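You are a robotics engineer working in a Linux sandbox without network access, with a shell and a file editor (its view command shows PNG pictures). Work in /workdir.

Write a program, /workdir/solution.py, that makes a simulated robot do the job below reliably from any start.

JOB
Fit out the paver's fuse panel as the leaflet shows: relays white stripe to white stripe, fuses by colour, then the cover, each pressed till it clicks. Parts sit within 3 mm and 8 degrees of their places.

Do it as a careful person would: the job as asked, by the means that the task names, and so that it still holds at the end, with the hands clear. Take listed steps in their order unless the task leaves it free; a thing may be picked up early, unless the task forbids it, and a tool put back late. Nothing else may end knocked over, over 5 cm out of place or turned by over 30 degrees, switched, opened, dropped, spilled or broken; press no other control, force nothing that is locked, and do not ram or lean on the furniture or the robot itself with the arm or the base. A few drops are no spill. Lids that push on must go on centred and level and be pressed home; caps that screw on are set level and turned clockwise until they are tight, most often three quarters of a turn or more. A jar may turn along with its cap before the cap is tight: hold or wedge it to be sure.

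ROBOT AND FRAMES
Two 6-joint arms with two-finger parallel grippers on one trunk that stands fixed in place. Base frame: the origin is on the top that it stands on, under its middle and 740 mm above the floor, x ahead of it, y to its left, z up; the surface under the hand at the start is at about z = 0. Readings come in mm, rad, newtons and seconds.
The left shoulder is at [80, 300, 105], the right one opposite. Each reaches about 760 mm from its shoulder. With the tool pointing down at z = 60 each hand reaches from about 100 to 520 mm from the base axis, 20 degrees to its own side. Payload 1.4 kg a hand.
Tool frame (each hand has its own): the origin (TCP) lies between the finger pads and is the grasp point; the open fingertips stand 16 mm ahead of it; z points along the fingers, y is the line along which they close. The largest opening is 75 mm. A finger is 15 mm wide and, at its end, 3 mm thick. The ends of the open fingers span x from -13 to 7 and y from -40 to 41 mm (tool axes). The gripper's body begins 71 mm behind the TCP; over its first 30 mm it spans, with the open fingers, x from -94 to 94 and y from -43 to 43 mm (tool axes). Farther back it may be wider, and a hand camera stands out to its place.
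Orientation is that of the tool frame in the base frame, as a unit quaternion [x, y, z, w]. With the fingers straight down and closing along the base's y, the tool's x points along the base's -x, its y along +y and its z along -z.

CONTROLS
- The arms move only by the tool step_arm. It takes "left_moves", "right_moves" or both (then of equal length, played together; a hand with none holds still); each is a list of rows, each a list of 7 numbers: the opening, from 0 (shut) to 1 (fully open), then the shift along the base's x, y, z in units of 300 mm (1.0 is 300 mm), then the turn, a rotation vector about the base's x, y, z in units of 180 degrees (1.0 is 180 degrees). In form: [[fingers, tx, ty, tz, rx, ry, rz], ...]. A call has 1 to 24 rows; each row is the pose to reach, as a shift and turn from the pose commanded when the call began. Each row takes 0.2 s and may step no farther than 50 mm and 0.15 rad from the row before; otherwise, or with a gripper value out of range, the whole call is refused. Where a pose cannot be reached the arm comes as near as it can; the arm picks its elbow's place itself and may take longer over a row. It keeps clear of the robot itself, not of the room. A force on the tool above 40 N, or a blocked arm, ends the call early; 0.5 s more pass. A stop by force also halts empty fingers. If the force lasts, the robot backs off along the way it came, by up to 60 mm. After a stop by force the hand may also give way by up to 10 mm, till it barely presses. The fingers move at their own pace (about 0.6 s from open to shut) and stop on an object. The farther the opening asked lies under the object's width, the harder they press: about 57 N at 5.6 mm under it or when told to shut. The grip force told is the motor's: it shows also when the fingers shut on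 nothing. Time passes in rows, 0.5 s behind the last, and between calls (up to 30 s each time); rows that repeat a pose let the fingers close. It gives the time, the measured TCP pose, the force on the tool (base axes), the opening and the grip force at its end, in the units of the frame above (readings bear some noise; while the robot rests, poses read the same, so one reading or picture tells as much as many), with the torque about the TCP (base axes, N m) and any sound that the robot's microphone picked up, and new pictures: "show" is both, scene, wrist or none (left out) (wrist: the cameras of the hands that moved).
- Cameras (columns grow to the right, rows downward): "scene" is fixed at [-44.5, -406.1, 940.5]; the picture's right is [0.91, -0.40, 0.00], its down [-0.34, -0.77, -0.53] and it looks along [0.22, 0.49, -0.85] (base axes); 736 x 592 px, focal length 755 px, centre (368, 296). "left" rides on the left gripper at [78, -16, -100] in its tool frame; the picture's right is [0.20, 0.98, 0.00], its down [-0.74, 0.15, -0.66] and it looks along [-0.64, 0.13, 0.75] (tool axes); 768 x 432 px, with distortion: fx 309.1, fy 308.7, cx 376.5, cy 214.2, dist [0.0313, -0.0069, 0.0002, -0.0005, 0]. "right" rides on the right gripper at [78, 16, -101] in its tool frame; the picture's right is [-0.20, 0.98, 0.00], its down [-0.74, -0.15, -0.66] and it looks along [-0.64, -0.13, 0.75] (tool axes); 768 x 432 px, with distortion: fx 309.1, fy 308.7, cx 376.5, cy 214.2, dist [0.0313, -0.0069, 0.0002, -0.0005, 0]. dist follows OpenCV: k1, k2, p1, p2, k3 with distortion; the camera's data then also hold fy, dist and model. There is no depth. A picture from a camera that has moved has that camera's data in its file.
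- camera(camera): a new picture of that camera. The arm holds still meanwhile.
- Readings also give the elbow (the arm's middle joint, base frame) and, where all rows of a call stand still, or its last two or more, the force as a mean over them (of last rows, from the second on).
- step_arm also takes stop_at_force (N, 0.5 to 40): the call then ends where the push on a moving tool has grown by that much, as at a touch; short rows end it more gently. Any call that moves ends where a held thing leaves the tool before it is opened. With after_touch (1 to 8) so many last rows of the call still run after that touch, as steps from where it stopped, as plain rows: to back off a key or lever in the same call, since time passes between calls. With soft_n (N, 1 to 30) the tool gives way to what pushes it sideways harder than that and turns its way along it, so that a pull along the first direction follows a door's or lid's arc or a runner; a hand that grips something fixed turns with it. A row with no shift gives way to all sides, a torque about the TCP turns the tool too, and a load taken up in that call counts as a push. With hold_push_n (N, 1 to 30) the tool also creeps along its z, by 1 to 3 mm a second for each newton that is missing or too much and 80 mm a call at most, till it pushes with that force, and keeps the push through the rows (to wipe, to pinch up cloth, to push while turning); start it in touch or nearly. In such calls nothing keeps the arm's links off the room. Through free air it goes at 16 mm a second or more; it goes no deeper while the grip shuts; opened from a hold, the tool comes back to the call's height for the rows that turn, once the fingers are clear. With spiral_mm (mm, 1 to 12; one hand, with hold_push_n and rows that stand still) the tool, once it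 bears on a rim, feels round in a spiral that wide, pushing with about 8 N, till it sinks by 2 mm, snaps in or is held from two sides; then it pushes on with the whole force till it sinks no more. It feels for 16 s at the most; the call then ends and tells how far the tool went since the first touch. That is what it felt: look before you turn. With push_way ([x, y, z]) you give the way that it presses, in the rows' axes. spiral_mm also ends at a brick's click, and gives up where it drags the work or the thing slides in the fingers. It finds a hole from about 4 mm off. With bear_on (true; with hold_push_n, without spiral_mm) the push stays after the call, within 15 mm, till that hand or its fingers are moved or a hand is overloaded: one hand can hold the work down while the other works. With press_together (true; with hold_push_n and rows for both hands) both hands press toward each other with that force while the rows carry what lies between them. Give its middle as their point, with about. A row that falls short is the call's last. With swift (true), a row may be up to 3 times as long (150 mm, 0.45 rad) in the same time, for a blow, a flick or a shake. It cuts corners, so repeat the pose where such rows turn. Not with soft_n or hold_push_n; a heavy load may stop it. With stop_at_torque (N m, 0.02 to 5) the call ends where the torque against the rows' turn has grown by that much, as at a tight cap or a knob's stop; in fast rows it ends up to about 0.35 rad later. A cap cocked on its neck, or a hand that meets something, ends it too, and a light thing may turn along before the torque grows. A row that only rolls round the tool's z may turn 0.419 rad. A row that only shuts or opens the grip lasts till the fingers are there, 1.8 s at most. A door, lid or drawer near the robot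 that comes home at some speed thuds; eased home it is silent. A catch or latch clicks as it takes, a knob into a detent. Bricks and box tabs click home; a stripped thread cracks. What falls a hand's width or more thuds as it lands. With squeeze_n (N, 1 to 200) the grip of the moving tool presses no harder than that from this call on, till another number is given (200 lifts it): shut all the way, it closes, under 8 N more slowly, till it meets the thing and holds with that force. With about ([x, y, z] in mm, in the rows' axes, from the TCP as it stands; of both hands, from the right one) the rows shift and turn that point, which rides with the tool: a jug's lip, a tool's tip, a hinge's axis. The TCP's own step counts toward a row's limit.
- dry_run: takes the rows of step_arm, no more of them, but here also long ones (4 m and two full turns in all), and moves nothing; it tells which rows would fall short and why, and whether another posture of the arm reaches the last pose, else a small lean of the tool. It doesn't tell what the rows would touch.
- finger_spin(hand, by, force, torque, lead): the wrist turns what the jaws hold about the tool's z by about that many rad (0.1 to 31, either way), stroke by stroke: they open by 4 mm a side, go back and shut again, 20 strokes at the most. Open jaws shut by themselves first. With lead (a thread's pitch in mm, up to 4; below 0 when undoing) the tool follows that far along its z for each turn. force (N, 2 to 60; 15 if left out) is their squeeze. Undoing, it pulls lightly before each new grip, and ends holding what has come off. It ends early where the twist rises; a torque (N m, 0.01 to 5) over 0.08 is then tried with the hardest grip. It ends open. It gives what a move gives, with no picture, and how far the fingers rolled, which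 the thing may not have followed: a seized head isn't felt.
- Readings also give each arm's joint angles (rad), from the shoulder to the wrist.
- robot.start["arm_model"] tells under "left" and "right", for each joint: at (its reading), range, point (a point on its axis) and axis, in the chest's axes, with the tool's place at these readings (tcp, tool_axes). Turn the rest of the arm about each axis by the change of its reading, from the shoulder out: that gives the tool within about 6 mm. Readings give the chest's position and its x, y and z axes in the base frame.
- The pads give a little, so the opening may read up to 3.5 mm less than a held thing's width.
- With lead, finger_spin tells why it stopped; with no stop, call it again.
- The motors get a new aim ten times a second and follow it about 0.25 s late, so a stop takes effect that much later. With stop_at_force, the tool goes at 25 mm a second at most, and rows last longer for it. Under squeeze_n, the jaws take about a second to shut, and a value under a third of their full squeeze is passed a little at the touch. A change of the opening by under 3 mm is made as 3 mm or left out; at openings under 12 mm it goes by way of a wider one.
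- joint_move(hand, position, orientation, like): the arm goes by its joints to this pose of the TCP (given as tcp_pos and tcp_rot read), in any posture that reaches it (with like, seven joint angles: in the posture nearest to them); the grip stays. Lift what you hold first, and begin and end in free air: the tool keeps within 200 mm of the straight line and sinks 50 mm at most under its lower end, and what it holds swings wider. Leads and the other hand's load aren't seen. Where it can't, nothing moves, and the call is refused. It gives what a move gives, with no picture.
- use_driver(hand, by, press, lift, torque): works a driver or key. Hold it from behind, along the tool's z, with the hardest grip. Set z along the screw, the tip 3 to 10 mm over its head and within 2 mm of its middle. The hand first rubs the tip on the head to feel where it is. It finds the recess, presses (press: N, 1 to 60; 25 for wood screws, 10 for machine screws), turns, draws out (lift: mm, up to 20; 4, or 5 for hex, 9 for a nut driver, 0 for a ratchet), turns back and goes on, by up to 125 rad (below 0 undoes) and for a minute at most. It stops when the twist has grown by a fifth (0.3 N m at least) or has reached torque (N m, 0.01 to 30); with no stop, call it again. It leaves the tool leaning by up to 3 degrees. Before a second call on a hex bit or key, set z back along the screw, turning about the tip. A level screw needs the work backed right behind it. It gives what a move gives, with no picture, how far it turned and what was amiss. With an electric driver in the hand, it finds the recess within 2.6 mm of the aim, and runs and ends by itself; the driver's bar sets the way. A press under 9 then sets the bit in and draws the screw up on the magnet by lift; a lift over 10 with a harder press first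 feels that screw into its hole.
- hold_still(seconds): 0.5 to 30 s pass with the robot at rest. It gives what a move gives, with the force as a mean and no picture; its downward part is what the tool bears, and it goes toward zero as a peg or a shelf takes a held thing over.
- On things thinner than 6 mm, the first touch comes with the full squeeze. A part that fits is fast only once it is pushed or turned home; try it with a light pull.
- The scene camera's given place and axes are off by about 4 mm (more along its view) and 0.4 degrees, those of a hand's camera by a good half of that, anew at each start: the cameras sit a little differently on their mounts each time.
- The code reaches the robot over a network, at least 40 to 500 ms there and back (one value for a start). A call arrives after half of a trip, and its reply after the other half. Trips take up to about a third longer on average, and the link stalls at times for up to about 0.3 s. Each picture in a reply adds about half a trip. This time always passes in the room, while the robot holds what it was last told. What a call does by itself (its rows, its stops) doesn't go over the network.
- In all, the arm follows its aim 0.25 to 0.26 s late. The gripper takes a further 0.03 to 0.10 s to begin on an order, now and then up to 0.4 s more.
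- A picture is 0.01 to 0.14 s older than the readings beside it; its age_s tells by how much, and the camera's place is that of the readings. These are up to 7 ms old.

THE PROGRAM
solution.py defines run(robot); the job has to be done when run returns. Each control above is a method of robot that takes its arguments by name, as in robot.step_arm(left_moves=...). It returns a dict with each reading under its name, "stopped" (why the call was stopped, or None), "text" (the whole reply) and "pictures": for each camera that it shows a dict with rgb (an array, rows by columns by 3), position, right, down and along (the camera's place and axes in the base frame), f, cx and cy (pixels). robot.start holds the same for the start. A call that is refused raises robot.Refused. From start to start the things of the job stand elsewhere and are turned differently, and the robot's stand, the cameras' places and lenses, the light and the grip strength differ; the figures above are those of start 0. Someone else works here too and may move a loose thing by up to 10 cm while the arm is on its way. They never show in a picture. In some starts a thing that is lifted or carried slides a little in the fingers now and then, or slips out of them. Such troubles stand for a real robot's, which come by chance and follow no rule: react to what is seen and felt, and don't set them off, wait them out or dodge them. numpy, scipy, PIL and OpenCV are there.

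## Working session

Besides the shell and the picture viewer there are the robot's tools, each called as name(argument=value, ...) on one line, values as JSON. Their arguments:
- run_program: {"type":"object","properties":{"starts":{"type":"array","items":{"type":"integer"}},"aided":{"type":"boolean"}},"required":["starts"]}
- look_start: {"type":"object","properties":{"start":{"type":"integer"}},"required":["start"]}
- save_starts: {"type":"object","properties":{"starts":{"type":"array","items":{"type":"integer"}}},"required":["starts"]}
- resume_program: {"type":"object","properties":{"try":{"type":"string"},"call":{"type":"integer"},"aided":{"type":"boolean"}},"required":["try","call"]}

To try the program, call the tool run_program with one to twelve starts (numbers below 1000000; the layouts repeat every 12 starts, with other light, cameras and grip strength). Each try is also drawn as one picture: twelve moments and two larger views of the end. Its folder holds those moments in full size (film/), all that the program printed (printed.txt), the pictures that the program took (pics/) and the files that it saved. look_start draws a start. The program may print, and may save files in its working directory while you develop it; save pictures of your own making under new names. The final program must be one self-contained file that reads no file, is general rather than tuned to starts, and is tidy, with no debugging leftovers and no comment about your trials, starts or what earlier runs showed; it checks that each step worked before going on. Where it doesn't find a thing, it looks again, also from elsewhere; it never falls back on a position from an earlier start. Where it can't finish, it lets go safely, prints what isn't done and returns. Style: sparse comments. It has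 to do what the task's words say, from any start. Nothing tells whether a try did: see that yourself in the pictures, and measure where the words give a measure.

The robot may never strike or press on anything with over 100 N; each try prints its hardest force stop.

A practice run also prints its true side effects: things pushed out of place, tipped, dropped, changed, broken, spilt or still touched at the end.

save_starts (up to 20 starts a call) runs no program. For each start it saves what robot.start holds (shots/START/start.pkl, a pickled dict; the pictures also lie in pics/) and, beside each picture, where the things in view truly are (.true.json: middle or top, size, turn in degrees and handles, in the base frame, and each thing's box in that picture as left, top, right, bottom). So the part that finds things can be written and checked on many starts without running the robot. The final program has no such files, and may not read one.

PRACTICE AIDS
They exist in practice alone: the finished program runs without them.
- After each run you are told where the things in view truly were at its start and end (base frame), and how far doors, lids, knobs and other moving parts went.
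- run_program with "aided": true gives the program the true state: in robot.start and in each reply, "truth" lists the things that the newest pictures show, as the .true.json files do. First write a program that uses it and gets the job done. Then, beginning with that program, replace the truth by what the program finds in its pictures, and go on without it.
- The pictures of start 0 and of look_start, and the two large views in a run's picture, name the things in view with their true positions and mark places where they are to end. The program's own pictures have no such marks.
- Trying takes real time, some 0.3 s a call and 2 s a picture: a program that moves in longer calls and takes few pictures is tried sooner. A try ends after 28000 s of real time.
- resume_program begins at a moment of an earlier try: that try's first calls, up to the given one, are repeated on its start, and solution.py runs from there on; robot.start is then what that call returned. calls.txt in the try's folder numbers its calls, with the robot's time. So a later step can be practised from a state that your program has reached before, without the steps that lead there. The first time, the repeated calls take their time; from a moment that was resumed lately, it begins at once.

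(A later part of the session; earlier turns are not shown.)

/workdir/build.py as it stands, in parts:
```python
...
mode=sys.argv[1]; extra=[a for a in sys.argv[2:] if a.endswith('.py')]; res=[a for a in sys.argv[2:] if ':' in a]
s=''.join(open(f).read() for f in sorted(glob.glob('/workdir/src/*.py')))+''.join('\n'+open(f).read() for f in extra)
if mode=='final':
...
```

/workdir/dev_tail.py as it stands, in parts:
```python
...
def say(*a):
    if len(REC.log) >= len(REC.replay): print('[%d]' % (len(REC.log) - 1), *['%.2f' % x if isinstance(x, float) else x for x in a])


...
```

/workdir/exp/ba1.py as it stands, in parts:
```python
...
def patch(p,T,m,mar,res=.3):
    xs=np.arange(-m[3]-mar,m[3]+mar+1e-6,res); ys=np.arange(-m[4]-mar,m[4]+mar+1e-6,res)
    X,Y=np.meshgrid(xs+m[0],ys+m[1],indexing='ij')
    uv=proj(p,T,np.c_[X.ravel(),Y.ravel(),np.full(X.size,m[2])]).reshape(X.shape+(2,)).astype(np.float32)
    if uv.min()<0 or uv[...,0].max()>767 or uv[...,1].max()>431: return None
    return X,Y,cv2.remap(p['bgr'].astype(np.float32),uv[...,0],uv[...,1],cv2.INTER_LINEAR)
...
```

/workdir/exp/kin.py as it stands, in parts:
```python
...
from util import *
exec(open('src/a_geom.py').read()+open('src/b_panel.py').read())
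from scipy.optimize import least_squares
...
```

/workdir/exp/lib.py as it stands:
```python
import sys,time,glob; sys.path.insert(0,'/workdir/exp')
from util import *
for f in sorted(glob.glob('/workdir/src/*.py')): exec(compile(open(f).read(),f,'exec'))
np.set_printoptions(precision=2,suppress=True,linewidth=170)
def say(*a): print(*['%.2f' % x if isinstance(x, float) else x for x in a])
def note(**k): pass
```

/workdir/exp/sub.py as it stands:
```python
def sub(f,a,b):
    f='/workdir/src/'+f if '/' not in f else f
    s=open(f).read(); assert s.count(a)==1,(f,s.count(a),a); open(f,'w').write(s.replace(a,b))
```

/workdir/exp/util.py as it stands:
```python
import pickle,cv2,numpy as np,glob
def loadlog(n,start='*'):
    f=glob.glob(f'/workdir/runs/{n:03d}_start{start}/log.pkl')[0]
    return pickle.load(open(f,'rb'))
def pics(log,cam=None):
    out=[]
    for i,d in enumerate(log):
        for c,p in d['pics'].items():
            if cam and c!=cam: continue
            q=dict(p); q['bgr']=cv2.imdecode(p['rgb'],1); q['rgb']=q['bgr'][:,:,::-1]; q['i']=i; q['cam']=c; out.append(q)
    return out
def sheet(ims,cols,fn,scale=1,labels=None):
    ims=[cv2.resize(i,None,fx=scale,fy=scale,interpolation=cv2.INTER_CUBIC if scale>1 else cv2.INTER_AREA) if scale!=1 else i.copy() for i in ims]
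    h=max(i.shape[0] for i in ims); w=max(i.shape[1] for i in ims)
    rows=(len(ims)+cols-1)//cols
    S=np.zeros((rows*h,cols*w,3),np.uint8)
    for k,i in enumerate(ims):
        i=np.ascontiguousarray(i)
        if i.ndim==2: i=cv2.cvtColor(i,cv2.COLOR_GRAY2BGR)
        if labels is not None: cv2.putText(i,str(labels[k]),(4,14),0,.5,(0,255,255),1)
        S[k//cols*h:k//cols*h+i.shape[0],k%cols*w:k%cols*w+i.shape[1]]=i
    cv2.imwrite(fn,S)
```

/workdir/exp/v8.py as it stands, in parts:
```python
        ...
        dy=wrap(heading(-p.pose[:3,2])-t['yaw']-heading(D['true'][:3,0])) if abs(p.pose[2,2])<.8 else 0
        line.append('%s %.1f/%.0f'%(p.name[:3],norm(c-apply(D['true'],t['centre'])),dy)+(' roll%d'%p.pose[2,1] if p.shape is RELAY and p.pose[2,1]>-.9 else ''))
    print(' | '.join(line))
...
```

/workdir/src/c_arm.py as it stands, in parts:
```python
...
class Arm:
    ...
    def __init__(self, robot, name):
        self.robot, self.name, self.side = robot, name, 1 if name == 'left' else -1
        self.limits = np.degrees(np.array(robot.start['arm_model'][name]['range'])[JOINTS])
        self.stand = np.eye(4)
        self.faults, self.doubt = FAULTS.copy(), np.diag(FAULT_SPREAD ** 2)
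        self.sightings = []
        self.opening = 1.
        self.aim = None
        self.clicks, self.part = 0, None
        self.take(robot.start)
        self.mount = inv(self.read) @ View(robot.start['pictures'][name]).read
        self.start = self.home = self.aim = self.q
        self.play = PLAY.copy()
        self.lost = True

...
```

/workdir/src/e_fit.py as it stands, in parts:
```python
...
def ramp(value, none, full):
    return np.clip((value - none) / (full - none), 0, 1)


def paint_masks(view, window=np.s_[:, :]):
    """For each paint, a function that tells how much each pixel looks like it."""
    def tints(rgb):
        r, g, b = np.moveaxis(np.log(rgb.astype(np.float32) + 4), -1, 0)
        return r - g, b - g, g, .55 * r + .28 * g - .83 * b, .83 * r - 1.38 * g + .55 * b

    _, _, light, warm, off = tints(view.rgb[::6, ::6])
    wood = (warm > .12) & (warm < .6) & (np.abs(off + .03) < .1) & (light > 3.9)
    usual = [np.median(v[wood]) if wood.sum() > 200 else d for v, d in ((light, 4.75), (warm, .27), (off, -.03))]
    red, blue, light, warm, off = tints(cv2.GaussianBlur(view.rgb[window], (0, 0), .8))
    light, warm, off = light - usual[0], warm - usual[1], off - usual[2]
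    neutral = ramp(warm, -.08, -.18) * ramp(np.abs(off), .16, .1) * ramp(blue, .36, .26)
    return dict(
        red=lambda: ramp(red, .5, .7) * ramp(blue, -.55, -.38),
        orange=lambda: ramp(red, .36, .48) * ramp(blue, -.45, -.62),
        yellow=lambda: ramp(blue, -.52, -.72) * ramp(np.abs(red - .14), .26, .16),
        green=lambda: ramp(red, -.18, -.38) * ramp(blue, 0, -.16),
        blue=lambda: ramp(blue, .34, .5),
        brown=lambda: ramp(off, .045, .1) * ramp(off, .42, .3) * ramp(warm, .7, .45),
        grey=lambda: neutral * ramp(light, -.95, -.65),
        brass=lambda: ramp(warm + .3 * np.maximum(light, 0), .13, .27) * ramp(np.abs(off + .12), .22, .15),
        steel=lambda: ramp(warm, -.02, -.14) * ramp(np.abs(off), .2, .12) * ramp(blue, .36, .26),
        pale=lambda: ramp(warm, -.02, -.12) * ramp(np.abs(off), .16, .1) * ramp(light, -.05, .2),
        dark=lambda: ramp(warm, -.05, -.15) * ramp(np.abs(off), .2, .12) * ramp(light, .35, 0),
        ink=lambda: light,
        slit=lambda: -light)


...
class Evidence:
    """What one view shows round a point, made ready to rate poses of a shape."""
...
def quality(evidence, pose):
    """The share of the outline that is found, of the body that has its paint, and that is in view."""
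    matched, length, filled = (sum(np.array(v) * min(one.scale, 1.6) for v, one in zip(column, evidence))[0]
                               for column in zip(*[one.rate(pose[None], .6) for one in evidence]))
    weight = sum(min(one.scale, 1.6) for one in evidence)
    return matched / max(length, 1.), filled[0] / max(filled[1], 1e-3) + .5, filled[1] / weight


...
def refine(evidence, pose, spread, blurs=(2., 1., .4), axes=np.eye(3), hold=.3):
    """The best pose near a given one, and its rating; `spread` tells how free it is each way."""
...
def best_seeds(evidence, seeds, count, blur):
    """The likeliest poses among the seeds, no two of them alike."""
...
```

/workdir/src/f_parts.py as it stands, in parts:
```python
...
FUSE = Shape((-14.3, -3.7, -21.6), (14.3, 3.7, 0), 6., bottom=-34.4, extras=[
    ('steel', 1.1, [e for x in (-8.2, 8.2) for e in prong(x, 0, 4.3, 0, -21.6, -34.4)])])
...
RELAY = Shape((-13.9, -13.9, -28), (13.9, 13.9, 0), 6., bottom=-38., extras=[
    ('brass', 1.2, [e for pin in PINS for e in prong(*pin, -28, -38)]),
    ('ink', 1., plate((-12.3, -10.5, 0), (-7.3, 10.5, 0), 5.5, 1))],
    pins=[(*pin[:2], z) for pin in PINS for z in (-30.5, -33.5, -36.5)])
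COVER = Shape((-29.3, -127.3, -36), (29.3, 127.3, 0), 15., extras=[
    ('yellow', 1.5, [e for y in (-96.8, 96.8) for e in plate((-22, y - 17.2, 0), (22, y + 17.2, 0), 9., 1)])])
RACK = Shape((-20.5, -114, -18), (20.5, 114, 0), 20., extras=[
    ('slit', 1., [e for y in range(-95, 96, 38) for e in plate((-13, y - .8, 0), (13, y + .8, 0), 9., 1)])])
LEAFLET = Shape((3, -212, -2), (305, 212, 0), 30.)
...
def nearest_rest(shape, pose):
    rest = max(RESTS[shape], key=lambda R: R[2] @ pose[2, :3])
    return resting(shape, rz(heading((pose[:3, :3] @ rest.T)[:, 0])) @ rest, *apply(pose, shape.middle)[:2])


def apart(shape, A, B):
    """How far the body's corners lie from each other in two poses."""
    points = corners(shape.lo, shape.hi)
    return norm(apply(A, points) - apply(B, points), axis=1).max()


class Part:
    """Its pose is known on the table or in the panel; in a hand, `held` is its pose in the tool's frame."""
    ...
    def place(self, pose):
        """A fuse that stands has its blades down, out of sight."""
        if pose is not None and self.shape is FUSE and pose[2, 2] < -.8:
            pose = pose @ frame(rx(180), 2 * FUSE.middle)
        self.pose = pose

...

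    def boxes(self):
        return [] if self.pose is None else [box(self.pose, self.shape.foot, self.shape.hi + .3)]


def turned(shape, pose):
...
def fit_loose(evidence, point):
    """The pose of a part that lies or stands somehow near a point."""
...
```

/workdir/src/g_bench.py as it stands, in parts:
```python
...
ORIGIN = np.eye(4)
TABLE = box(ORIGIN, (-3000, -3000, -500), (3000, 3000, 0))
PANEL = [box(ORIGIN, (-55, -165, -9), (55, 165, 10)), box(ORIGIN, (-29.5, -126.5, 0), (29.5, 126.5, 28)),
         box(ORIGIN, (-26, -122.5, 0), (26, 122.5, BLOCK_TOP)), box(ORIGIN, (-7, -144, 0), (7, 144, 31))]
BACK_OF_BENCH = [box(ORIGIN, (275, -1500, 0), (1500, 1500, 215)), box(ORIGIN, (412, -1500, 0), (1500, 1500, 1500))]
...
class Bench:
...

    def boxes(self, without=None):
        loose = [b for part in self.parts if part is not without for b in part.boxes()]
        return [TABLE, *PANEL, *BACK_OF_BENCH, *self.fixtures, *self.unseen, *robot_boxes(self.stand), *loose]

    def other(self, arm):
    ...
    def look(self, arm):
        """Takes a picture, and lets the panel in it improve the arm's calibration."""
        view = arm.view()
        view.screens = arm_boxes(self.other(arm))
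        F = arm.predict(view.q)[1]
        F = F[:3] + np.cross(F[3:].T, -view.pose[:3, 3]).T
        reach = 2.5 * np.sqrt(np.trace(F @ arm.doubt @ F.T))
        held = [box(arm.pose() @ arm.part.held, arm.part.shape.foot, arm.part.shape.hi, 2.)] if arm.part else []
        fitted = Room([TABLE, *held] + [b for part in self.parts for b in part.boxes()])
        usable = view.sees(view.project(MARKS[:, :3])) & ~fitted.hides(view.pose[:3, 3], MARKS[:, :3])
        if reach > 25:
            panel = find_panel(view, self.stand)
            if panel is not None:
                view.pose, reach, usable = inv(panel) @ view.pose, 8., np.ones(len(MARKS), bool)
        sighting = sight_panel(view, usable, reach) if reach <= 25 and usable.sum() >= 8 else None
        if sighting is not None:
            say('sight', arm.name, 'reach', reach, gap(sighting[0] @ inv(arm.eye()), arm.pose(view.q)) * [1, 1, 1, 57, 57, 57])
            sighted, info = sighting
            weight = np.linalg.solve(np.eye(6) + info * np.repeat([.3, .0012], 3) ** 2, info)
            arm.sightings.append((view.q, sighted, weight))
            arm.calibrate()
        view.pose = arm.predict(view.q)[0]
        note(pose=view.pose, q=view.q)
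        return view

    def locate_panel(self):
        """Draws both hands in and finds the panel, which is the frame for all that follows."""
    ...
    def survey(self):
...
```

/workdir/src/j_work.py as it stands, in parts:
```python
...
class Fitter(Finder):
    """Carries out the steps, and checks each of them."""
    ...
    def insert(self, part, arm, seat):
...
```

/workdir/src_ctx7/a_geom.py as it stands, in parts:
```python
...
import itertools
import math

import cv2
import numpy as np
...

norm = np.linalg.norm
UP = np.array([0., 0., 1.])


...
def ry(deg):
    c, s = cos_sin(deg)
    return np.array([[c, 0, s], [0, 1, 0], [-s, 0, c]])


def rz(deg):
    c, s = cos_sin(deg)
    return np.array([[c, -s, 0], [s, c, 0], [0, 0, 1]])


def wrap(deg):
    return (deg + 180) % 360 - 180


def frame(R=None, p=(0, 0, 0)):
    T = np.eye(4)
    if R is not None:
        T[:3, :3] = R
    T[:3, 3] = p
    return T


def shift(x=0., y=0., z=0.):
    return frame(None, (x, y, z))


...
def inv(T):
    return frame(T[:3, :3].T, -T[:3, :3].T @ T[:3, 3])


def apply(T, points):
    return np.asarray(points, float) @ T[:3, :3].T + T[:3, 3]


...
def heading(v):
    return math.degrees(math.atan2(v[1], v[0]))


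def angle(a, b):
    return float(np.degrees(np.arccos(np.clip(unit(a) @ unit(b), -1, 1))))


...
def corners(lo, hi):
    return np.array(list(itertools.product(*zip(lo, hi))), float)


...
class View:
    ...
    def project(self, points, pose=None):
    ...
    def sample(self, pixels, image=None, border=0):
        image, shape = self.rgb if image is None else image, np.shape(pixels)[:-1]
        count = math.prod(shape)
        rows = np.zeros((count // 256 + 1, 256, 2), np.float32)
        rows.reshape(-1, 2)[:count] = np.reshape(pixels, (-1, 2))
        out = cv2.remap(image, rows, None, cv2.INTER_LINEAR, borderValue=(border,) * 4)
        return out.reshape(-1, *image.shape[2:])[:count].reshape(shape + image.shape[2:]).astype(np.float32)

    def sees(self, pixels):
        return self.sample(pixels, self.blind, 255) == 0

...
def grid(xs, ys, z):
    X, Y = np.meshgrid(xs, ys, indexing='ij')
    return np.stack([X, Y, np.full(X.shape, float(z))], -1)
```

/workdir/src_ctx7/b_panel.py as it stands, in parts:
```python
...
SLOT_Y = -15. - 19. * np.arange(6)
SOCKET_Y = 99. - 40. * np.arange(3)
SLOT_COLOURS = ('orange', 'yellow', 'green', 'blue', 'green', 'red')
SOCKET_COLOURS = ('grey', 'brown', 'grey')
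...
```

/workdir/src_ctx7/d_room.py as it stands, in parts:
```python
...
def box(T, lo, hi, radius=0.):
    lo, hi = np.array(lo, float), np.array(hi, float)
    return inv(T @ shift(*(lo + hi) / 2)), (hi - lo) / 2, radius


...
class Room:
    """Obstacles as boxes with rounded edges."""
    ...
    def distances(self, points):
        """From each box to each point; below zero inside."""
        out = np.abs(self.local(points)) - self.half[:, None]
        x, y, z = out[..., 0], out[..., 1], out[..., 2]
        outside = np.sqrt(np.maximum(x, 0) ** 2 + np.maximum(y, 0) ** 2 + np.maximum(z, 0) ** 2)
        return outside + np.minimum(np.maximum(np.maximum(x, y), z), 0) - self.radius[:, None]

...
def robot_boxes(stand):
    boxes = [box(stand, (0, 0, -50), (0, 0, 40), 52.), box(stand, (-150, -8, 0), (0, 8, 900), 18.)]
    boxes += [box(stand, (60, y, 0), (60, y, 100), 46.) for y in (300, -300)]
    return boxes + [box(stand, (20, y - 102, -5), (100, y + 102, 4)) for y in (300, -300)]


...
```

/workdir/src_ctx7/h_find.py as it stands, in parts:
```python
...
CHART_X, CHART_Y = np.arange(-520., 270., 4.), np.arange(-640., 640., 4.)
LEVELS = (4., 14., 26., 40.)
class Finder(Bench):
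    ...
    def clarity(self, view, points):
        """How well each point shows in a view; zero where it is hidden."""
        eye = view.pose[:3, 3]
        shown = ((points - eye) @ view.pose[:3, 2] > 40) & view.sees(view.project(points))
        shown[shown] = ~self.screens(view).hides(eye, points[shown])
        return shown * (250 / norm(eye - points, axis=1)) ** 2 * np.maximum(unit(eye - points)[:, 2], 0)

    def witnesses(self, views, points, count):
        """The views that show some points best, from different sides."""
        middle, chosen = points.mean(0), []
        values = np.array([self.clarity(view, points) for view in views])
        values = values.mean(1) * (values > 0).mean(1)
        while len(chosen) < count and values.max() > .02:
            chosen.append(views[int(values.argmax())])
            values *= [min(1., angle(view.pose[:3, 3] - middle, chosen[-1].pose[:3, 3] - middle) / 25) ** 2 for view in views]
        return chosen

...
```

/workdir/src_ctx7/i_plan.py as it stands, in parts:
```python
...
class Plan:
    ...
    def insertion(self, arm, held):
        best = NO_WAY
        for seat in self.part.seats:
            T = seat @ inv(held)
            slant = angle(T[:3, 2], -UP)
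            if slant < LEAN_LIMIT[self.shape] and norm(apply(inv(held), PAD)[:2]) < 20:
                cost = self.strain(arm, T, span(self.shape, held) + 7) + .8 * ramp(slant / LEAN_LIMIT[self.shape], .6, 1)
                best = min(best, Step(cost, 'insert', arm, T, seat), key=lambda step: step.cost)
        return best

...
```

```bash
cd /workdir; cat > /tmp/p.py <<'E'
exec(open('/workdir/exp/sub.py').read())
s=open('/workdir/src/h_find.py').read()
s=s[:s.index('    def witnesses(')]+'''    def witnesses(self, points, count):
        """The views that show some points best, from different sides."""
        sights, chosen = [view.pose[:3, 3] - points.mean(0) for view in self.views], []
        values = np.array([self.clarity(view, points) for view in self.views])
        values = values.mean(1) * (values > 0).mean(1)
        while len(chosen) < count and values.max() > .02:
            k = int(values.argmax())
            chosen.append(self.views[k])
            values *= [min(1., angle(sight, sights[k]) / 25) ** 2 for sight in sights]
        return chosen

    def chart(self, paints, levels):
        """Per paint and level, a map of how well the views agree that the paint is there."""
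        cells = np.array([grid(CHART_X, CHART_Y, z) for z in levels])
        total, maps = np.full(cells.shape[:3], .03), {paint: np.zeros(cells.shape[:3]) for paint in paints}
        for view in self.views:
            pixels, masks = view.project(cells), paint_masks(view)
            weight = view.sees(pixels) * 1.
            weight[weight > 0] = np.sqrt(self.clarity(view, cells[weight > 0]))
            total += weight
            for paint in paints:
                maps[paint] += weight * view.sample(pixels, masks[paint]().astype(np.float32))
        return {paint: (maps[paint] / total).astype(np.float32) for paint in paints}

    def find_bar(self, shape, colour, patches):
        """A long flat thing on the table, from a pattern of (paint, weight, half width, from, to) on its top."""
        top, yaws = -shape.lo[2], range(0, 180, 6)
        maps = self.chart({patch[0] for patch in patches}, [top])
        offsets, cells = grid(*[np.arange(-160., 161., 4.)] * 2, 0), grid(CHART_X, CHART_Y, top)
        match = np.zeros((len(yaws), *cells.shape[:2]))
        for layer, yaw in zip(match, yaws):
            x, y, _ = np.abs(np.moveaxis(offsets @ rz(yaw), -1, 0))
            for paint, weight, half, near, far in patches:
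                kernel = ((x < half) & (y >= near) & (y < far)).astype(np.float32)
                layer += weight * cv2.filter2D(maps[paint][0], -1, kernel / kernel.sum())
        best = (.3, None)
        for _ in range(6):
            k, i, j = np.unravel_index(match.argmax(), match.shape)
            match[:, norm(cells - cells[i, j], axis=2) < 50] = -1
            pose = frame(rz(yaws[k]), cells[i, j])
            views = self.witnesses(apply(pose, corners(shape.lo, shape.hi) * (1, 1, 0)), 5)
            if views and best[0] < .55:
                evidence = [Evidence(view, shape, colour, apply(pose, shape.middle), 30) for view in views]
                fits = [refine(evidence, pose @ shift(0, y), (4, 4, 0, 0, 0, 2), (3., 1.5, .5)) for y in (-12, 0, 12)]
                pose = max(fits, key=first_rating)[0]
                say('bar', colour, pose[:3, 3], heading(pose[:, 0]), np.array(quality(evidence, pose)), len(views))
                best = max(best, (quality(evidence, pose)[0] * (1 - .25 * (len(views) == 1)), pose), key=first)
        return best[1]

    def find_fixtures(self):
        """Puts the true leaflet and rack in the place of the room that was kept free for them."""
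        seeds = np.array([frame(rz(yaw), (x, y, 0)) @ frame(ry(-60))
                          for x in range(50, 230, 15) for y in range(-300, 300, 20) for yaw in range(-35, 36, 7)])
        board = grid(np.arange(100, 201, 50), np.arange(-300, 201, 100), 60).reshape(-1, 3)
        evidence = [Evidence(view, LEAFLET, 'pale', board.mean(0), 300) for view in self.witnesses(board, 6)]
        if evidence:
            pose = max((refine(evidence, seed, (8, 12, 0, 0, 0, 4), (8., 4., 2., 1.))
                        for seed in best_seeds(evidence, seeds, 3, 10.)), key=first_rating)[0]
            say('leaflet', pose[:3, 3], heading(pose[:, 0]), np.array(quality(evidence, pose)))
            if quality(evidence, pose)[0] > .2:
                self.fixtures.append(box(pose, (0, -214, -160), (308, 214, 0), 3.))
                self.fixtures.append(box(pose @ frame(ry(60)), (0, -214, 0), (200, 214, 6), 3.))
                self.unseen.pop()
        pose = self.find_bar(RACK, 'pale', [('pale', 2, 20, 0, 118), ('pale', -2, 40, 0, 150)])
        if pose is not None:
            self.fixtures += [box(pose, RACK.lo, RACK.hi), box(pose, (-21, -138, -18), (21, 138, -13)),
                              box(pose, (-6, -133, -18), (6, 133, -8))]

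    def judge(self, part, point):
        """Fits a part near a point; gives its merit and its pose."""
        views = self.witnesses(point + corners((-10, -10, 2), (10, 10, 8)), 4)
        if not views:
            return 0., ORIGIN
        evidence = [Evidence(view, part.shape, part.colour, point) for view in views]
        pose = fit_loose(evidence, point)
        outline, filled, _ = quality(evidence, pose)
        say('  fit', part.name, apply(pose, part.shape.middle), pose[:3, 2], len(views), float(outline), float(filled))
        odd = apart(part.shape, pose, nearest_rest(part.shape, pose)) > 1
        return outline * min(1., filled / .6) * (1 - .15 * odd) * (1 - .25 * (len(views) == 1)), pose

    def candidates(self, part, maps, taken):
        """Points where the views agree on a part's colour, the likeliest first."""
        size, power = (3, 1) if part.shape is FUSE else (5, 4 if part.colour == 'grey' else 2)
        likely = np.array([(cv2.blur(level, (size,) * 2) - 1.2 * cv2.blur(level, (3 * size + 6,) * 2)) * (1 - z / 120)
                           for level, z in zip(maps[part.colour] ** power, LEVELS)])
        if part.shape is RELAY:
            likely *= .3 + .7 * ramp(cv2.dilate(cv2.blur(maps['brass'][1], (2, 2)), np.ones((13, 13))), .05, .3)
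        k, i, j = np.nonzero(likely > .04)
        points = np.c_[CHART_X[i], CHART_Y[j], np.array(LEVELS)[k]]
        values = likely[k, i, j] * ramp(taken.distances(points).min(0), -4, 3 if part.shape is FUSE else 12)
        if part.near is not None:
            values *= 1 + 4 * ramp(norm((points - part.near)[:, :2], axis=1), 120, 30)
        while values.max(initial=0) > .04:
            point = points[values.argmax()]
            say('  try', part.name, point, float(values.max()))
            values[norm((points - point)[:, :2], axis=1) < 22] = 0
            yield point

    def find_small(self, parts):
        maps, fits = self.chart({'brass'} | {part.colour for part in parts}, LEVELS), {}
        for part in parts:
            shape, best = part.shape, (.33, None)
            taken = Room(PANEL + self.fixtures + robot_boxes(self.stand) + self.part_boxes())
            solids = Room([TABLE, *taken.boxes])
            for point in itertools.islice(self.candidates(part, maps, taken), 24):
                key = (part.name, *point)
                merit, pose = fits[key] = fits.get(key) or self.judge(part, point)
                floats = solids.distances(apply(pose, shape.hull)).min() > 6
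                if solids.distances(apply(pose, shape.middle)[None]).min() > .6 * shape.half.min():
                    best = max(best, (merit * (1 - .3 * floats), pose), key=first)
                if best[0] > .5:
                    break
            part.place(best[1])

    def find(self, parts):
        for part in parts:
            if part.shape is COVER:
                part.pose = self.find_bar(COVER, 'dark', [('yellow', 1, 20, 82, 112), ('dark', .5, 26, 0, 76)])
        small = [part for part in parts if part.shape is not COVER]
        if small:
            self.find_small(sorted(small, key=lambda part: part.shape is RELAY))
'''
s=s.replace('key=first_rating','key=second')
open('/workdir/src/h_find.py','w').write(s)
sub('a_geom.py','import math\n','import math\nimport operator\n')
sub('a_geom.py','norm = np.linalg.norm\n','norm = np.linalg.norm\nfirst, second = operator.itemgetter(0), operator.itemgetter(1)\n')
import re,glob
for f in glob.glob('/workdir/src/*.py'):
    s=open(f).read()
    s=re.sub(r'key=lambda (\w+): \1\[0\]','key=first',s); s=re.sub(r'key=lambda (\w+): \1\[1\]','key=second',s); s=s.replace('key=lambda step: step.cost','key=first')
    open(f,'w').write(s)
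sub('g_bench.py','''    def boxes(self, without=None):
        loose = [b for part in self.parts if part is not without for b in part.boxes()]
        return [TABLE, *PANEL, *BACK_OF_BENCH, *self.fixtures, *self.unseen, *robot_boxes(self.stand), *loose]
''','''    def part_boxes(self, without=None):
        return [box(part.pose, part.shape.foot, part.shape.hi + .3)
                for part in self.parts if part is not without and part.pose is not None]

    def boxes(self, without=None):
        fixed = [TABLE, *PANEL, *BACK_OF_BENCH, *self.fixtures, *self.unseen, *robot_boxes(self.stand)]
        return fixed + self.part_boxes(without)
''')
sub('g_bench.py','Room([TABLE, *held] + [b for part in self.parts for b in part.boxes()])','Room([TABLE, *held, *self.part_boxes()])')
sub('f_parts.py','''
    def boxes(self):
        return [] if self.pose is None else [box(self.pose, self.shape.foot, self.shape.hi + .3)]
''','')
E
python3 /tmp/p.py; grep -n "first\b\|second\b" src/*.py | grep -v "key=" ; cat exp/ds.py; ls /tmp/*.pkl; python3 - <<'E'
import sys; sys.path.insert(0,'/workdir/exp')
from util import *
log=loadlog(20,52)
for i,d in enumerate(log[:110]):
    if d['notes']: print(i,d['call'][0],list(d['notes']),list(d['pics']))
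print(log[0].keys()); print(log[0]['truth'][:3])
E
```

```text
src/a_geom.py:15:first, second = operator.itemgetter(0), operator.itemgetter(1)
src/h_find.py:103:        """Points where the views agree on a part's colour, the likeliest first."""
src/i_plan.py:151:        """The grips that lead on from a resting part, the most promising first."""
src/j_work.py:162:        """Pushes harder and harder till there is a click; gives the heights over T at the first touch and afterwards."""
exec(open('/workdir/exp/lib.py').read())
PANELS={0:(330,150,0),4:(330,150,0),6:(330,150,0),1:(330,50,0),2:(330,50,0),7:(330,50,0),8:(330,50,0),9:(330,0,0),10:(330,-50,0),11:(330,-50,0)}
def load(st,n=None):
    log=loadlog(n or (14 if st==29 else 15),st)
    k0=[i for i,d in enumerate(log) if 'stand' in d['notes']][0]
    stand=log[k0]['notes']['stand']; poses=log[k0]['notes']['poses']
    views=[]
    for i,d in enumerate(log):
        if 'pose' in d['notes']:
            for c,p in d['pics'].items():
                if c=='scene': continue
                v=View(dict(p,rgb=cv2.imdecode(p['rgb'],1)[:,:,::-1])); v.cam=c; v.i=i
                v.part=d['notes'].get('part'); v.truth=d.get('truth',[]); v.q=d['notes']['q']
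                v.width=d.get(c+'_width',0)
                hand=frame(Rotation.from_quat(log[0][c+'_tcp_rot']).as_matrix(),log[0][c+'_tcp_pos'])
                v.pose=inv(hand)@View(dict(log[0]['pics'][c],rgb=v.rgb)).read
                for piece in hand_pieces(v.width): v.hide(piece,2)
                v.pose=poses[len(views)] if len(views)<len(poses) else d['notes']['pose']
                v.survey=len(views)<len(poses)
                views.append(v)
    lay=st%12
    if lay in PANELS: true=inv(shift(*PANELS[lay]))
    else: true=stand
    T={}
    for d in log:
        for t in d.get('truth',[]): T.setdefault((t['name'],tuple(t['centre'])),t)
    return dict(views=views,stand=stand,true=true,things=list(T.values()),log=log)
/tmp/log.pkl
/tmp/play.pkl
/tmp/relays.pkl
0 start ['fitter'] ['scene', 'right', 'left']
10 step_arm ['pose', 'q'] ['right']
12 step_arm ['pose', 'q'] ['right']
16 step_arm ['pose', 'q'] ['right']
18 step_arm ['pose', 'q'] ['right']
20 step_arm ['pose', 'q'] ['right']
22 step_arm ['pose', 'q'] ['right']
26 step_arm ['pose', 'q'] ['right']
28 step_arm ['pose', 'q'] ['right']
30 step_arm ['pose', 'q'] ['right']
34 step_arm ['pose', 'q'] ['right']
36 step_arm ['pose', 'q'] ['right']
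40 step_arm ['pose', 'q'] ['right']
44 step_arm ['pose', 'q'] ['right']
46 step_arm ['pose', 'q'] ['right']
50 step_arm ['pose', 'q'] ['right']
58 step_arm ['pose', 'q'] ['left']
60 step_arm ['pose', 'q'] ['left']
62 step_arm ['pose', 'q'] ['left']
64 step_arm ['pose', 'q'] ['left']
66 step_arm ['pose', 'q'] ['left']
70 step_arm ['pose', 'q'] ['left']
72 step_arm ['pose', 'q'] ['left']
76 step_arm ['pose', 'q'] ['left']
80 step_arm ['pose', 'q'] ['left']
82 step_arm ['pose', 'q'] ['left']
88 step_arm ['pose', 'q'] ['left']
92 step_arm ['pose', 'q', 'fit', 'before'] ['left']
94 step_arm ['pose', 'q', 'fit', 'before'] ['left']
109 step_arm ['pose', 'q', 'hand', 'before', 'fit'] ['left']
dict_keys(['stopped', 'text', 'time_s', 'left_tcp_pos', 'left_tcp_rot', 'left_force', 'left_moment', 'left_width', 'left_finger_force', 'left_joint angles', 'left_elbow', 'right_tcp_pos', 'right_tcp_rot', 'right_force', 'right_moment', 'right_width', 'right_finger_force', 'right_joint angles', 'right_elbow', 'chest position', 'chest axes', 'truth', 'arm_model', 'pics', 'call', 'notes', 'wall', 'cpu'])
[{'name': 'orange fuse', 'centre': [170.0, -19.0, 4.0], 'size': [9.0, 29.0, 34.0], 'yaw': -77.0, 'tilt': 89, 'foot_top_z': [-1.0, 9.0]}, {'name': 'yellow fuse', 'centre': [61.0, 83.0, 4.0], 'size': [9.0, 29.0, 34.0], 'yaw': -84.0, 'tilt': 89, 'foot_top_z': [-1.0, 9.0]}, {'name': 'green fuse', 'centre': [215.0, 32.0, 22.0], 'size': [9.0, 29.0, 34.0], 'yaw': -90.0, 'tilt': 0, 'foot_top_z': [5.0, 39.0]}]
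```

```bash
cd /workdir; cat > exp/f1.py <<'E'
exec(open('/workdir/exp/lib.py').read())
import pickle
class Replay:
    class Refused(Exception): pass
    def __init__(s,log): s.log=log; s.i=0; s.start=s.unpack(log[0])
    @staticmethod
    def unpack(d):
        r={k:v for k,v in d.items() if k not in('pics','call','notes','refused')}
        r['pictures']={c:dict(p,rgb=cv2.imdecode(p['rgb'],1)[:,:,::-1].copy()) for c,p in d['pics'].items()}
        return r
    def __getattr__(s,name):
        def call(**kw):
            s.i+=1; d=s.log[s.i]
            assert d['call'][0]==name,(s.i,name,d['call'][0])
            return s.unpack(d)
        return call
KNOWN=[shift(330,y,0) for y in (150,50,0,-50)]+[frame(rz(-45*s),(410,155*s,0)) for s in (1,-1)]
def surveyed(n,st):
    global say
    fn=f'/tmp/sv_{n}_{st}.pkl'
    log=loadlog(n,st)[:140]; r=Replay(log); b=Fitter(r)
    b.parts=[Part(RELAY,*p) for p in zip(SOCKET_COLOURS,SOCKET_Y)]+[Part(FUSE,*p) for p in zip(SLOT_COLOURS,SLOT_Y)]+[Part(COVER,'dark')]
    keep=say; say=lambda *a:None
    try: b.locate_panel(); b.survey()
    finally: say=keep
    T={}
    for d in log[:r.i+1]:
        for t in d.get('truth',[]): T[t['name'],tuple(t['centre'])]=t
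    W=min(KNOWN,key=lambda T:norm(T[:3,3]-inv(b.stand)[:3,3]))
    return b,list(T.values()),W
if sys.argv[0].endswith('f1.py'):
  for a in sys.argv[1:]:
    if a.endswith('.py'): exec(open(a).read()); continue
    n,st=map(int,a.split(':'))
    try: b,things,W=surveyed(n,st)
    except AssertionError as e: print(a,'diverges',e); continue
    t0=time.time(); out=[]; _say=say; say=lambda *a: out.append(a)
    b.find_fixtures(); b.find(b.parts); say=_say
    print('---',a,'views',len(b.views),'time %.0f'%(time.time()-t0),'tries',sum(o[0]=='  try' for o in out))
    for o in out:
        if o[0]=='bar' and o[1]=='pale' : say(*o)
    line=[]
    for p in b.parts:
        if p.pose is None: line.append(p.name+' MISSING'); continue
        c=apply(W@p.pose,(0,0,p.shape.bottom/2))
        t=min((t for t in things if t['name'].endswith(p.name)),key=lambda t:norm(t['centre']-c))
        dy=wrap(heading(-(W@p.pose)[:3,2])-t['yaw']) if abs(p.pose[2,2])<.8 else 0
        line.append('%s %.1f/%.0f'%(p.name[:3],norm(c-t['centre']),dy)+(' roll%d'%p.pose[2,1] if p.shape is RELAY and p.pose[2,1]>-.9 else ''))
    print(' | '.join(line))
E
export OMP_NUM_THREADS=1 OPENBLAS_NUM_THREADS=1
(python3 exp/f1.py 20:48 20:49 20:51 20:52 20:53 20:54 > /tmp/o1.txt 2>&1 &  python3 exp/f1.py 20:55 20:56 20:57 20:58 20:59 > /tmp/o2.txt 2>&1; wait); cat /tmp/o1.txt /tmp/o2.txt
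```

```text
--- 20:48 views 29 time 19 tries 9
bar pale [-114.95 -175.12   18.  ] -0.01 [0.85 0.99 0.91] 5
gre 0.2/-1 | bro 0.7/0 | gre 0.6/0 | ora 0.5/-0 | yel 0.8/0 | gre 0.6/0 | blu 0.8/0 | gre 0.7/-0 | red 0.2/-0 | cov 1.9/0
--- 20:49 views 29 time 19 tries 9
bar pale [-115.4  -174.84   18.  ] 0.08 [0.86 1.   0.5 ] 5
gre 0.7/-0 | bro 1.1/-0 | gre 1.2/0 roll0 | ora 0.5/0 | yel 0.2/-0 | gre 0.7/-0 | blu 0.5/0 | gre 1.0/1 | red 0.6/0 | cov 0.7/0
20:51 diverges (45, 'camera', 'dry_run')
--- 20:52 views 26 time 19 tries 9
bar pale [-514.71   95.23   18.  ] 82.75 [0.13 1.   1.  ] 1
bar pale [-516.64 -220.17   18.  ] 84.28 [0.12 1.   0.41] 2
bar pale [-115.01 -175.7    18.  ] 0.17 [0.68 0.92 0.67] 5
gre 0.2/1 roll0 | bro 0.6/-0 | gre 0.3/-0 | ora 0.6/1 | yel 0.3/1 | gre 0.5/-0 | blu 0.8/-1 | gre 0.6/0 | red 1.1/-0 | cov 1.5/0
20:53 diverges (9, 'camera', 'dry_run')
--- 20:54 views 27 time 21 tries 12
bar pale [-115.11 -174.83   18.  ] 0.11 [0.89 1.   0.69] 5
gre 0.6/-1 | bro 0.4/-0 | gre 0.6/1 | ora 0.3/-0 | yel 0.5/-0 | gre 0.3/0 | blu 1.0/178 | gre 0.6/-0 | red 0.1/0 | cov 1.0/0
--- 20:55 views 27 time 18 tries 9
bar pale [-114.81 -174.95   18.  ] -0.21 [0.86 0.99 0.5 ] 5
gre 0.9/1 | bro 0.8/1 | gre 0.9/1 | ora 0.4/-0 | yel 0.3/-180 | gre 0.3/-0 | blu 1.5/14 | gre 0.3/-0 | red 1.0/0 | cov 1.5/0
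--- 20:56 views 28 time 19 tries 9
bar pale [-114.88 -175.04   18.  ] -0.01 [0.86 0.97 0.76] 5
gre 0.6/-0 | bro 0.2/1 | gre 0.2/0 | ora 0.7/-0 | yel 0.6/-0 | gre 0.2/0 | blu 0.5/-0 | gre 0.6/179 | red 0.8/-0 | cov 1.8/0
--- 20:57 views 26 time 42 tries 32
bar pale [-115.14 -174.51   18.  ] 0.11 [0.82 0.97 0.53] 5
gre 0.7/1 roll0 | bro 0.3/0 | gre 0.9/-1 | ora 0.4/-144 | yel 0.3/-0 | gre 0.7/-0 | blu 1.9/-0 | gre 0.6/-0 | red 0.3/1 | cov 2.6/0
--- 20:58 views 27 time 17 tries 9
bar pale [-114.2  -174.83   18.  ] 0.49 [0.73 1.   0.54] 5
gre 0.2/-0 | bro 0.3/0 | gre 1.2/-0 | ora 0.8/0 | yel 0.4/-0 | gre 0.4/-0 | blu 1.5/0 | gre 0.8/0 | red 0.2/0 | cov 0.5/0
--- 20:59 views 29 time 19 tries 10
bar pale [-115.02 -174.95   18.  ] -0.14 [0.89 0.94 0.82] 5
gre 0.9/0 | bro 0.8/-0 | gre 0.5/1 roll0 | ora 0.4/-0 | yel 0.9/-0 | gre 0.1/-1 | blu 0.8/0 | gre 0.8/0 | red 1.2/1 | cov 0.6/0
```

```bash
cd /workdir; cat > /tmp/w.py <<'E'
exec(open('/workdir/exp/lib.py').read())
import json
res={k:[] for k in 'abc'}
for st in range(48,60):
  for cam in ('left','right'):
    rows=[]
    for f in sorted(glob.glob(f'runs/020_start{st}/pics/*_{cam}.png'))[::2]:
        rgb=cv2.imread(f)[::6,::6,::-1]
        r,g,b=np.moveaxis(np.log(rgb.astype(np.float32)+4),-1,0); warm=.55*r+.28*g-.83*b; off=.83*r-1.38*g+.55*b
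        wood=(warm>.12)&(warm<.6)&(np.abs(off+.03)<.1)&(g>3.9)
        if wood.sum()<200: continue
        w=warm[wood]; p=np.percentile(w,80)
        rows.append((np.median(w),np.median(w[w>p-.12]),np.median(w[w>.62*p])))
    rows=np.array(rows); m=np.median(rows,0)
    print(st,cam,len(rows),m,'min',rows.min(0),'max',rows.max(0))
    for k,c in zip('abc',(rows-m).T): res[k]+=list(c)
for k in res: print(k,np.percentile(res[k],[.5,2,5,25,75,95,99.5]).round(3))
E
python3 /tmp/w.py
```

```text
48 left 40 [0.3 0.3 0.3] min [0.25 0.25 0.26] max [0.32 0.33 0.32]
48 right 14 [0.24 0.24 0.24] min [0.19 0.19 0.2 ] max [0.25 0.25 0.25]
49 left 29 [0.3  0.31 0.31] min [0.25 0.27 0.27] max [0.32 0.33 0.33]
49 right 32 [0.32 0.33 0.33] min [0.19 0.21 0.23] max [0.35 0.35 0.35]
50 left 36 [0.32 0.32 0.32] min [0.27 0.28 0.28] max [0.34 0.34 0.34]
50 right 21 [0.37 0.4  0.39] min [0.2  0.32 0.31] max [0.41 0.42 0.42]
51 left 60 [0.24 0.24 0.24] min [0.18 0.18 0.19] max [0.28 0.28 0.28]
51 right 12 [0.36 0.37 0.37] min [0.27 0.33 0.32] max [0.39 0.41 0.4 ]
52 left 56 [0.28 0.28 0.28] min [0.24 0.24 0.25] max [0.3  0.31 0.31]
52 right 16 [0.32 0.33 0.33] min [0.25 0.28 0.28] max [0.35 0.36 0.36]
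53 left 12 [0.38 0.4  0.4 ] min [0.35 0.37 0.36] max [0.4  0.42 0.42]
53 right 42 [0.28 0.29 0.29] min [0.24 0.24 0.24] max [0.3 0.3 0.3]
54 left 49 [0.29 0.29 0.29] min [0.24 0.26 0.26] max [0.34 0.35 0.35]
54 right 15 [0.31 0.31 0.31] min [0.23 0.24 0.24] max [0.35 0.35 0.35]
55 left 19 [0.25 0.25 0.25] min [0.22 0.22 0.22] max [0.27 0.27 0.27]
55 right 41 [0.33 0.33 0.33] min [0.29 0.3  0.3 ] max [0.37 0.37 0.37]
56 left 33 [0.36 0.37 0.37] min [0.16 0.34 0.33] max [0.38 0.38 0.38]
56 right 22 [0.35 0.36 0.36] min [0.3  0.31 0.31] max [0.37 0.38 0.38]
57 left 30 [0.26 0.26 0.26] min [0.21 0.22 0.23] max [0.29 0.29 0.29]
57 right 36 [0.32 0.33 0.33] min [0.2  0.28 0.28] max [0.36 0.38 0.38]
58 left 14 [0.29 0.31 0.31] min [0.27 0.27 0.27] max [0.34 0.35 0.34]
58 right 37 [0.26 0.27 0.27] min [0.21 0.22 0.22] max [0.29 0.3  0.3 ]
59 left 13 [0.3 0.3 0.3] min [0.26 0.27 0.27] max [0.32 0.32 0.32]
59 right 48 [0.24 0.24 0.24] min [0.18 0.18 0.19] max [0.26 0.26 0.26]
a [-0.1  -0.06 -0.04 -0.02  0.01  0.03  0.04]
b [-0.06 -0.05 -0.04 -0.01  0.01  0.03  0.04]
c [-0.06 -0.04 -0.04 -0.02  0.01  0.03  0.04]
```

```bash
cd /workdir; cat > /tmp/p.py <<'E'
exec(open('/workdir/exp/sub.py').read())
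sub('e_fit.py','''    usual = [np.median(v[wood]) if wood.sum() > 200 else d for v, d in ((light, 4.75), (warm, .27), (off, -.03))]
''','''    usual = (4.75, .28, -.03)
    if wood.sum() > 200:
        wood &= warm > np.percentile(warm[wood], 80) - .12
        usual = [np.median(tint[wood]) for tint in (light, warm, off)]
''')
sub('h_find.py','''            weight = view.sees(pixels) * 1.
''','''            weight = view.sees(pixels) * ahead
''')
sub('h_find.py','''        for view in self.views:
            pixels, masks''','''        ahead = ramp(apply(inv(self.stand), cells)[..., 0], -100, -80)
        for view in self.views:
            pixels, masks''')
E
python3 /tmp/p.py; export OMP_NUM_THREADS=1 OPENBLAS_NUM_THREADS=1
(python3 exp/f1.py 20:48 20:49 20:52 20:54 > /tmp/o1.txt 2>&1 &  python3 exp/f1.py 20:55 20:56 20:57 20:58 20:59 > /tmp/o2.txt 2>&1; wait); cat /tmp/o1.txt /tmp/o2.txt; echo 'TIME_LIMIT = 2300.' > exp/o3.py; python3 build.py dev exp/o3.py
```

```text
--- 20:48 views 29 time 18 tries 9
bar pale [-114.96 -175.11   18.  ] -0.00 [0.85 0.99 0.91] 5
gre 0.2/-0 | bro 0.7/0 | gre 0.6/0 | ora 0.5/-0 | yel 0.8/0 | gre 0.6/0 | blu 0.8/0 | gre 0.7/-0 | red 0.2/-0 | cov 1.9/0
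--- 20:49 views 29 time 19 tries 9
bar pale [-115.42 -174.84   18.  ] 0.14 [0.86 1.   0.5 ] 5
gre 0.7/-0 | bro 1.1/-0 | gre 1.3/0 roll0 | ora 0.4/0 | yel 0.2/-0 | gre 0.7/-0 | blu 0.5/0 | gre 1.0/2 | red 0.6/0 | cov 0.7/0
--- 20:52 views 26 time 18 tries 9
bar pale [-422.28 -585.4    18.  ] -2.23 [0.2  0.72 0.58] 3
bar pale [-115.   -175.71   18.  ] 0.17 [0.68 0.92 0.67] 5
gre 0.2/1 roll0 | bro 0.7/-0 | gre 0.3/-0 | ora 0.6/1 | yel 0.3/1 | gre 0.5/-0 | blu 0.8/-1 | gre 0.5/0 | red 1.1/-0 | cov 1.4/0
--- 20:54 views 27 time 20 tries 12
bar pale [-115.11 -174.85   18.  ] 0.11 [0.89 1.   0.69] 5
gre 0.6/-1 | bro 0.4/-0 | gre 0.5/1 | ora 0.3/0 | yel 0.5/-0 | gre 0.3/0 | blu 1.0/178 | gre 0.6/-0 | red 0.1/0 | cov 1.0/0
--- 20:55 views 27 time 17 tries 9
bar pale [-416.71 -208.11   18.  ] 0.64 [0.4  0.85 0.36] 1
bar pale [-114.82 -174.95   18.  ] -0.22 [0.86 0.99 0.5 ] 5
gre 0.8/1 | bro 0.8/1 | gre 0.9/1 | ora 0.4/-0 | yel 0.3/-180 | gre 0.3/-0 | blu 1.5/14 | gre 0.3/-0 | red 1.0/0 | cov 1.5/0
--- 20:56 views 28 time 18 tries 9
bar pale [-114.9  -175.05   18.  ] 0.00 [0.86 0.97 0.76] 5
gre 0.6/-0 | bro 0.2/1 | gre 0.2/-0 | ora 0.6/-0 | yel 0.6/-0 | gre 0.2/0 | blu 0.5/-0 | gre 0.6/179 | red 0.8/-0 | cov 1.8/0
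--- 20:57 views 26 time 39 tries 32
bar pale [-115.15 -174.48   18.  ] 0.09 [0.82 0.97 0.53] 5
gre 0.7/1 roll0 | bro 0.3/0 | gre 0.9/-1 | ora 0.4/-144 | yel 0.3/-0 | gre 0.7/-0 | blu 1.9/-0 | gre 0.6/-0 | red 0.3/1 | cov 2.5/0
--- 20:58 views 27 time 16 tries 9
bar pale [-419.92 -440.05   18.  ] -0.30 [0.36 0.83 0.36] 1
bar pale [-114.19 -174.82   18.  ] 0.45 [0.73 1.   0.54] 5
gre 0.1/-0 | bro 0.3/0 | gre 1.2/-0 | ora 0.8/0 | yel 0.4/-0 | gre 0.4/-0 | blu 1.5/-0 | gre 0.8/0 | red 0.2/0 | cov 0.6/0
--- 20:59 views 29 time 17 tries 10
bar pale [-115.03 -174.96   18.  ] -0.13 [0.89 0.94 0.82] 5
gre 0.9/0 | bro 0.8/-0 | gre 0.5/1 roll0 | ora 0.4/-0 | yel 0.9/-0 | gre 0.1/-1 | blu 0.8/0 | gre 0.8/0 | red 1.2/1 | cov 0.6/0
2109 lines
```

```bash
cd /workdir; cat > /tmp/p.py <<'E'
exec(open('/workdir/exp/sub.py').read())
sub('h_find.py','view.sees(pixels) * ahead','view.sees(pixels) * 1.')
sub('h_find.py','''        ahead = ramp(apply(inv(self.stand), cells)[..., 0], -100, -80)
''','')
sub('h_find.py','''        best = (.3, None)
''','''        match[:, apply(inv(self.stand), cells)[..., 0] < -30] = -1
        best = (.3, None)
''')
E
python3 /tmp/p.py; export OMP_NUM_THREADS=1 OPENBLAS_NUM_THREADS=1
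(python3 exp/f1.py 20:52 > /tmp/o1.txt 2>&1 &  python3 exp/f1.py 20:55 20:58 > /tmp/o2.txt 2>&1; wait); cat /tmp/o1.txt /tmp/o2.txt; python3 build.py dev exp/o3.py
```

```text
--- 20:52 views 26 time 18 tries 9
bar pale [-115.   -175.71   18.  ] 0.17 [0.68 0.92 0.67] 5
gre 0.2/1 roll0 | bro 0.7/-0 | gre 0.3/-0 | ora 0.6/1 | yel 0.3/1 | gre 0.5/-0 | blu 0.8/-1 | gre 0.5/0 | red 1.1/-0 | cov 1.4/0
--- 20:55 views 27 time 17 tries 9
bar pale [-114.82 -174.95   18.  ] -0.22 [0.86 0.99 0.5 ] 5
gre 0.8/1 | bro 0.8/1 | gre 0.9/1 | ora 0.4/-0 | yel 0.3/-180 | gre 0.3/-0 | blu 1.5/14 | gre 0.3/-0 | red 1.0/0 | cov 1.5/0
--- 20:58 views 27 time 15 tries 9
bar pale [-114.19 -174.82   18.  ] 0.45 [0.73 1.   0.54] 5
gre 0.1/-0 | bro 0.3/0 | gre 1.2/-0 | ora 0.8/0 | yel 0.4/-0 | gre 0.4/-0 | blu 1.5/-0 | gre 0.8/0 | red 0.2/0 | cov 0.6/0
2109 lines
```

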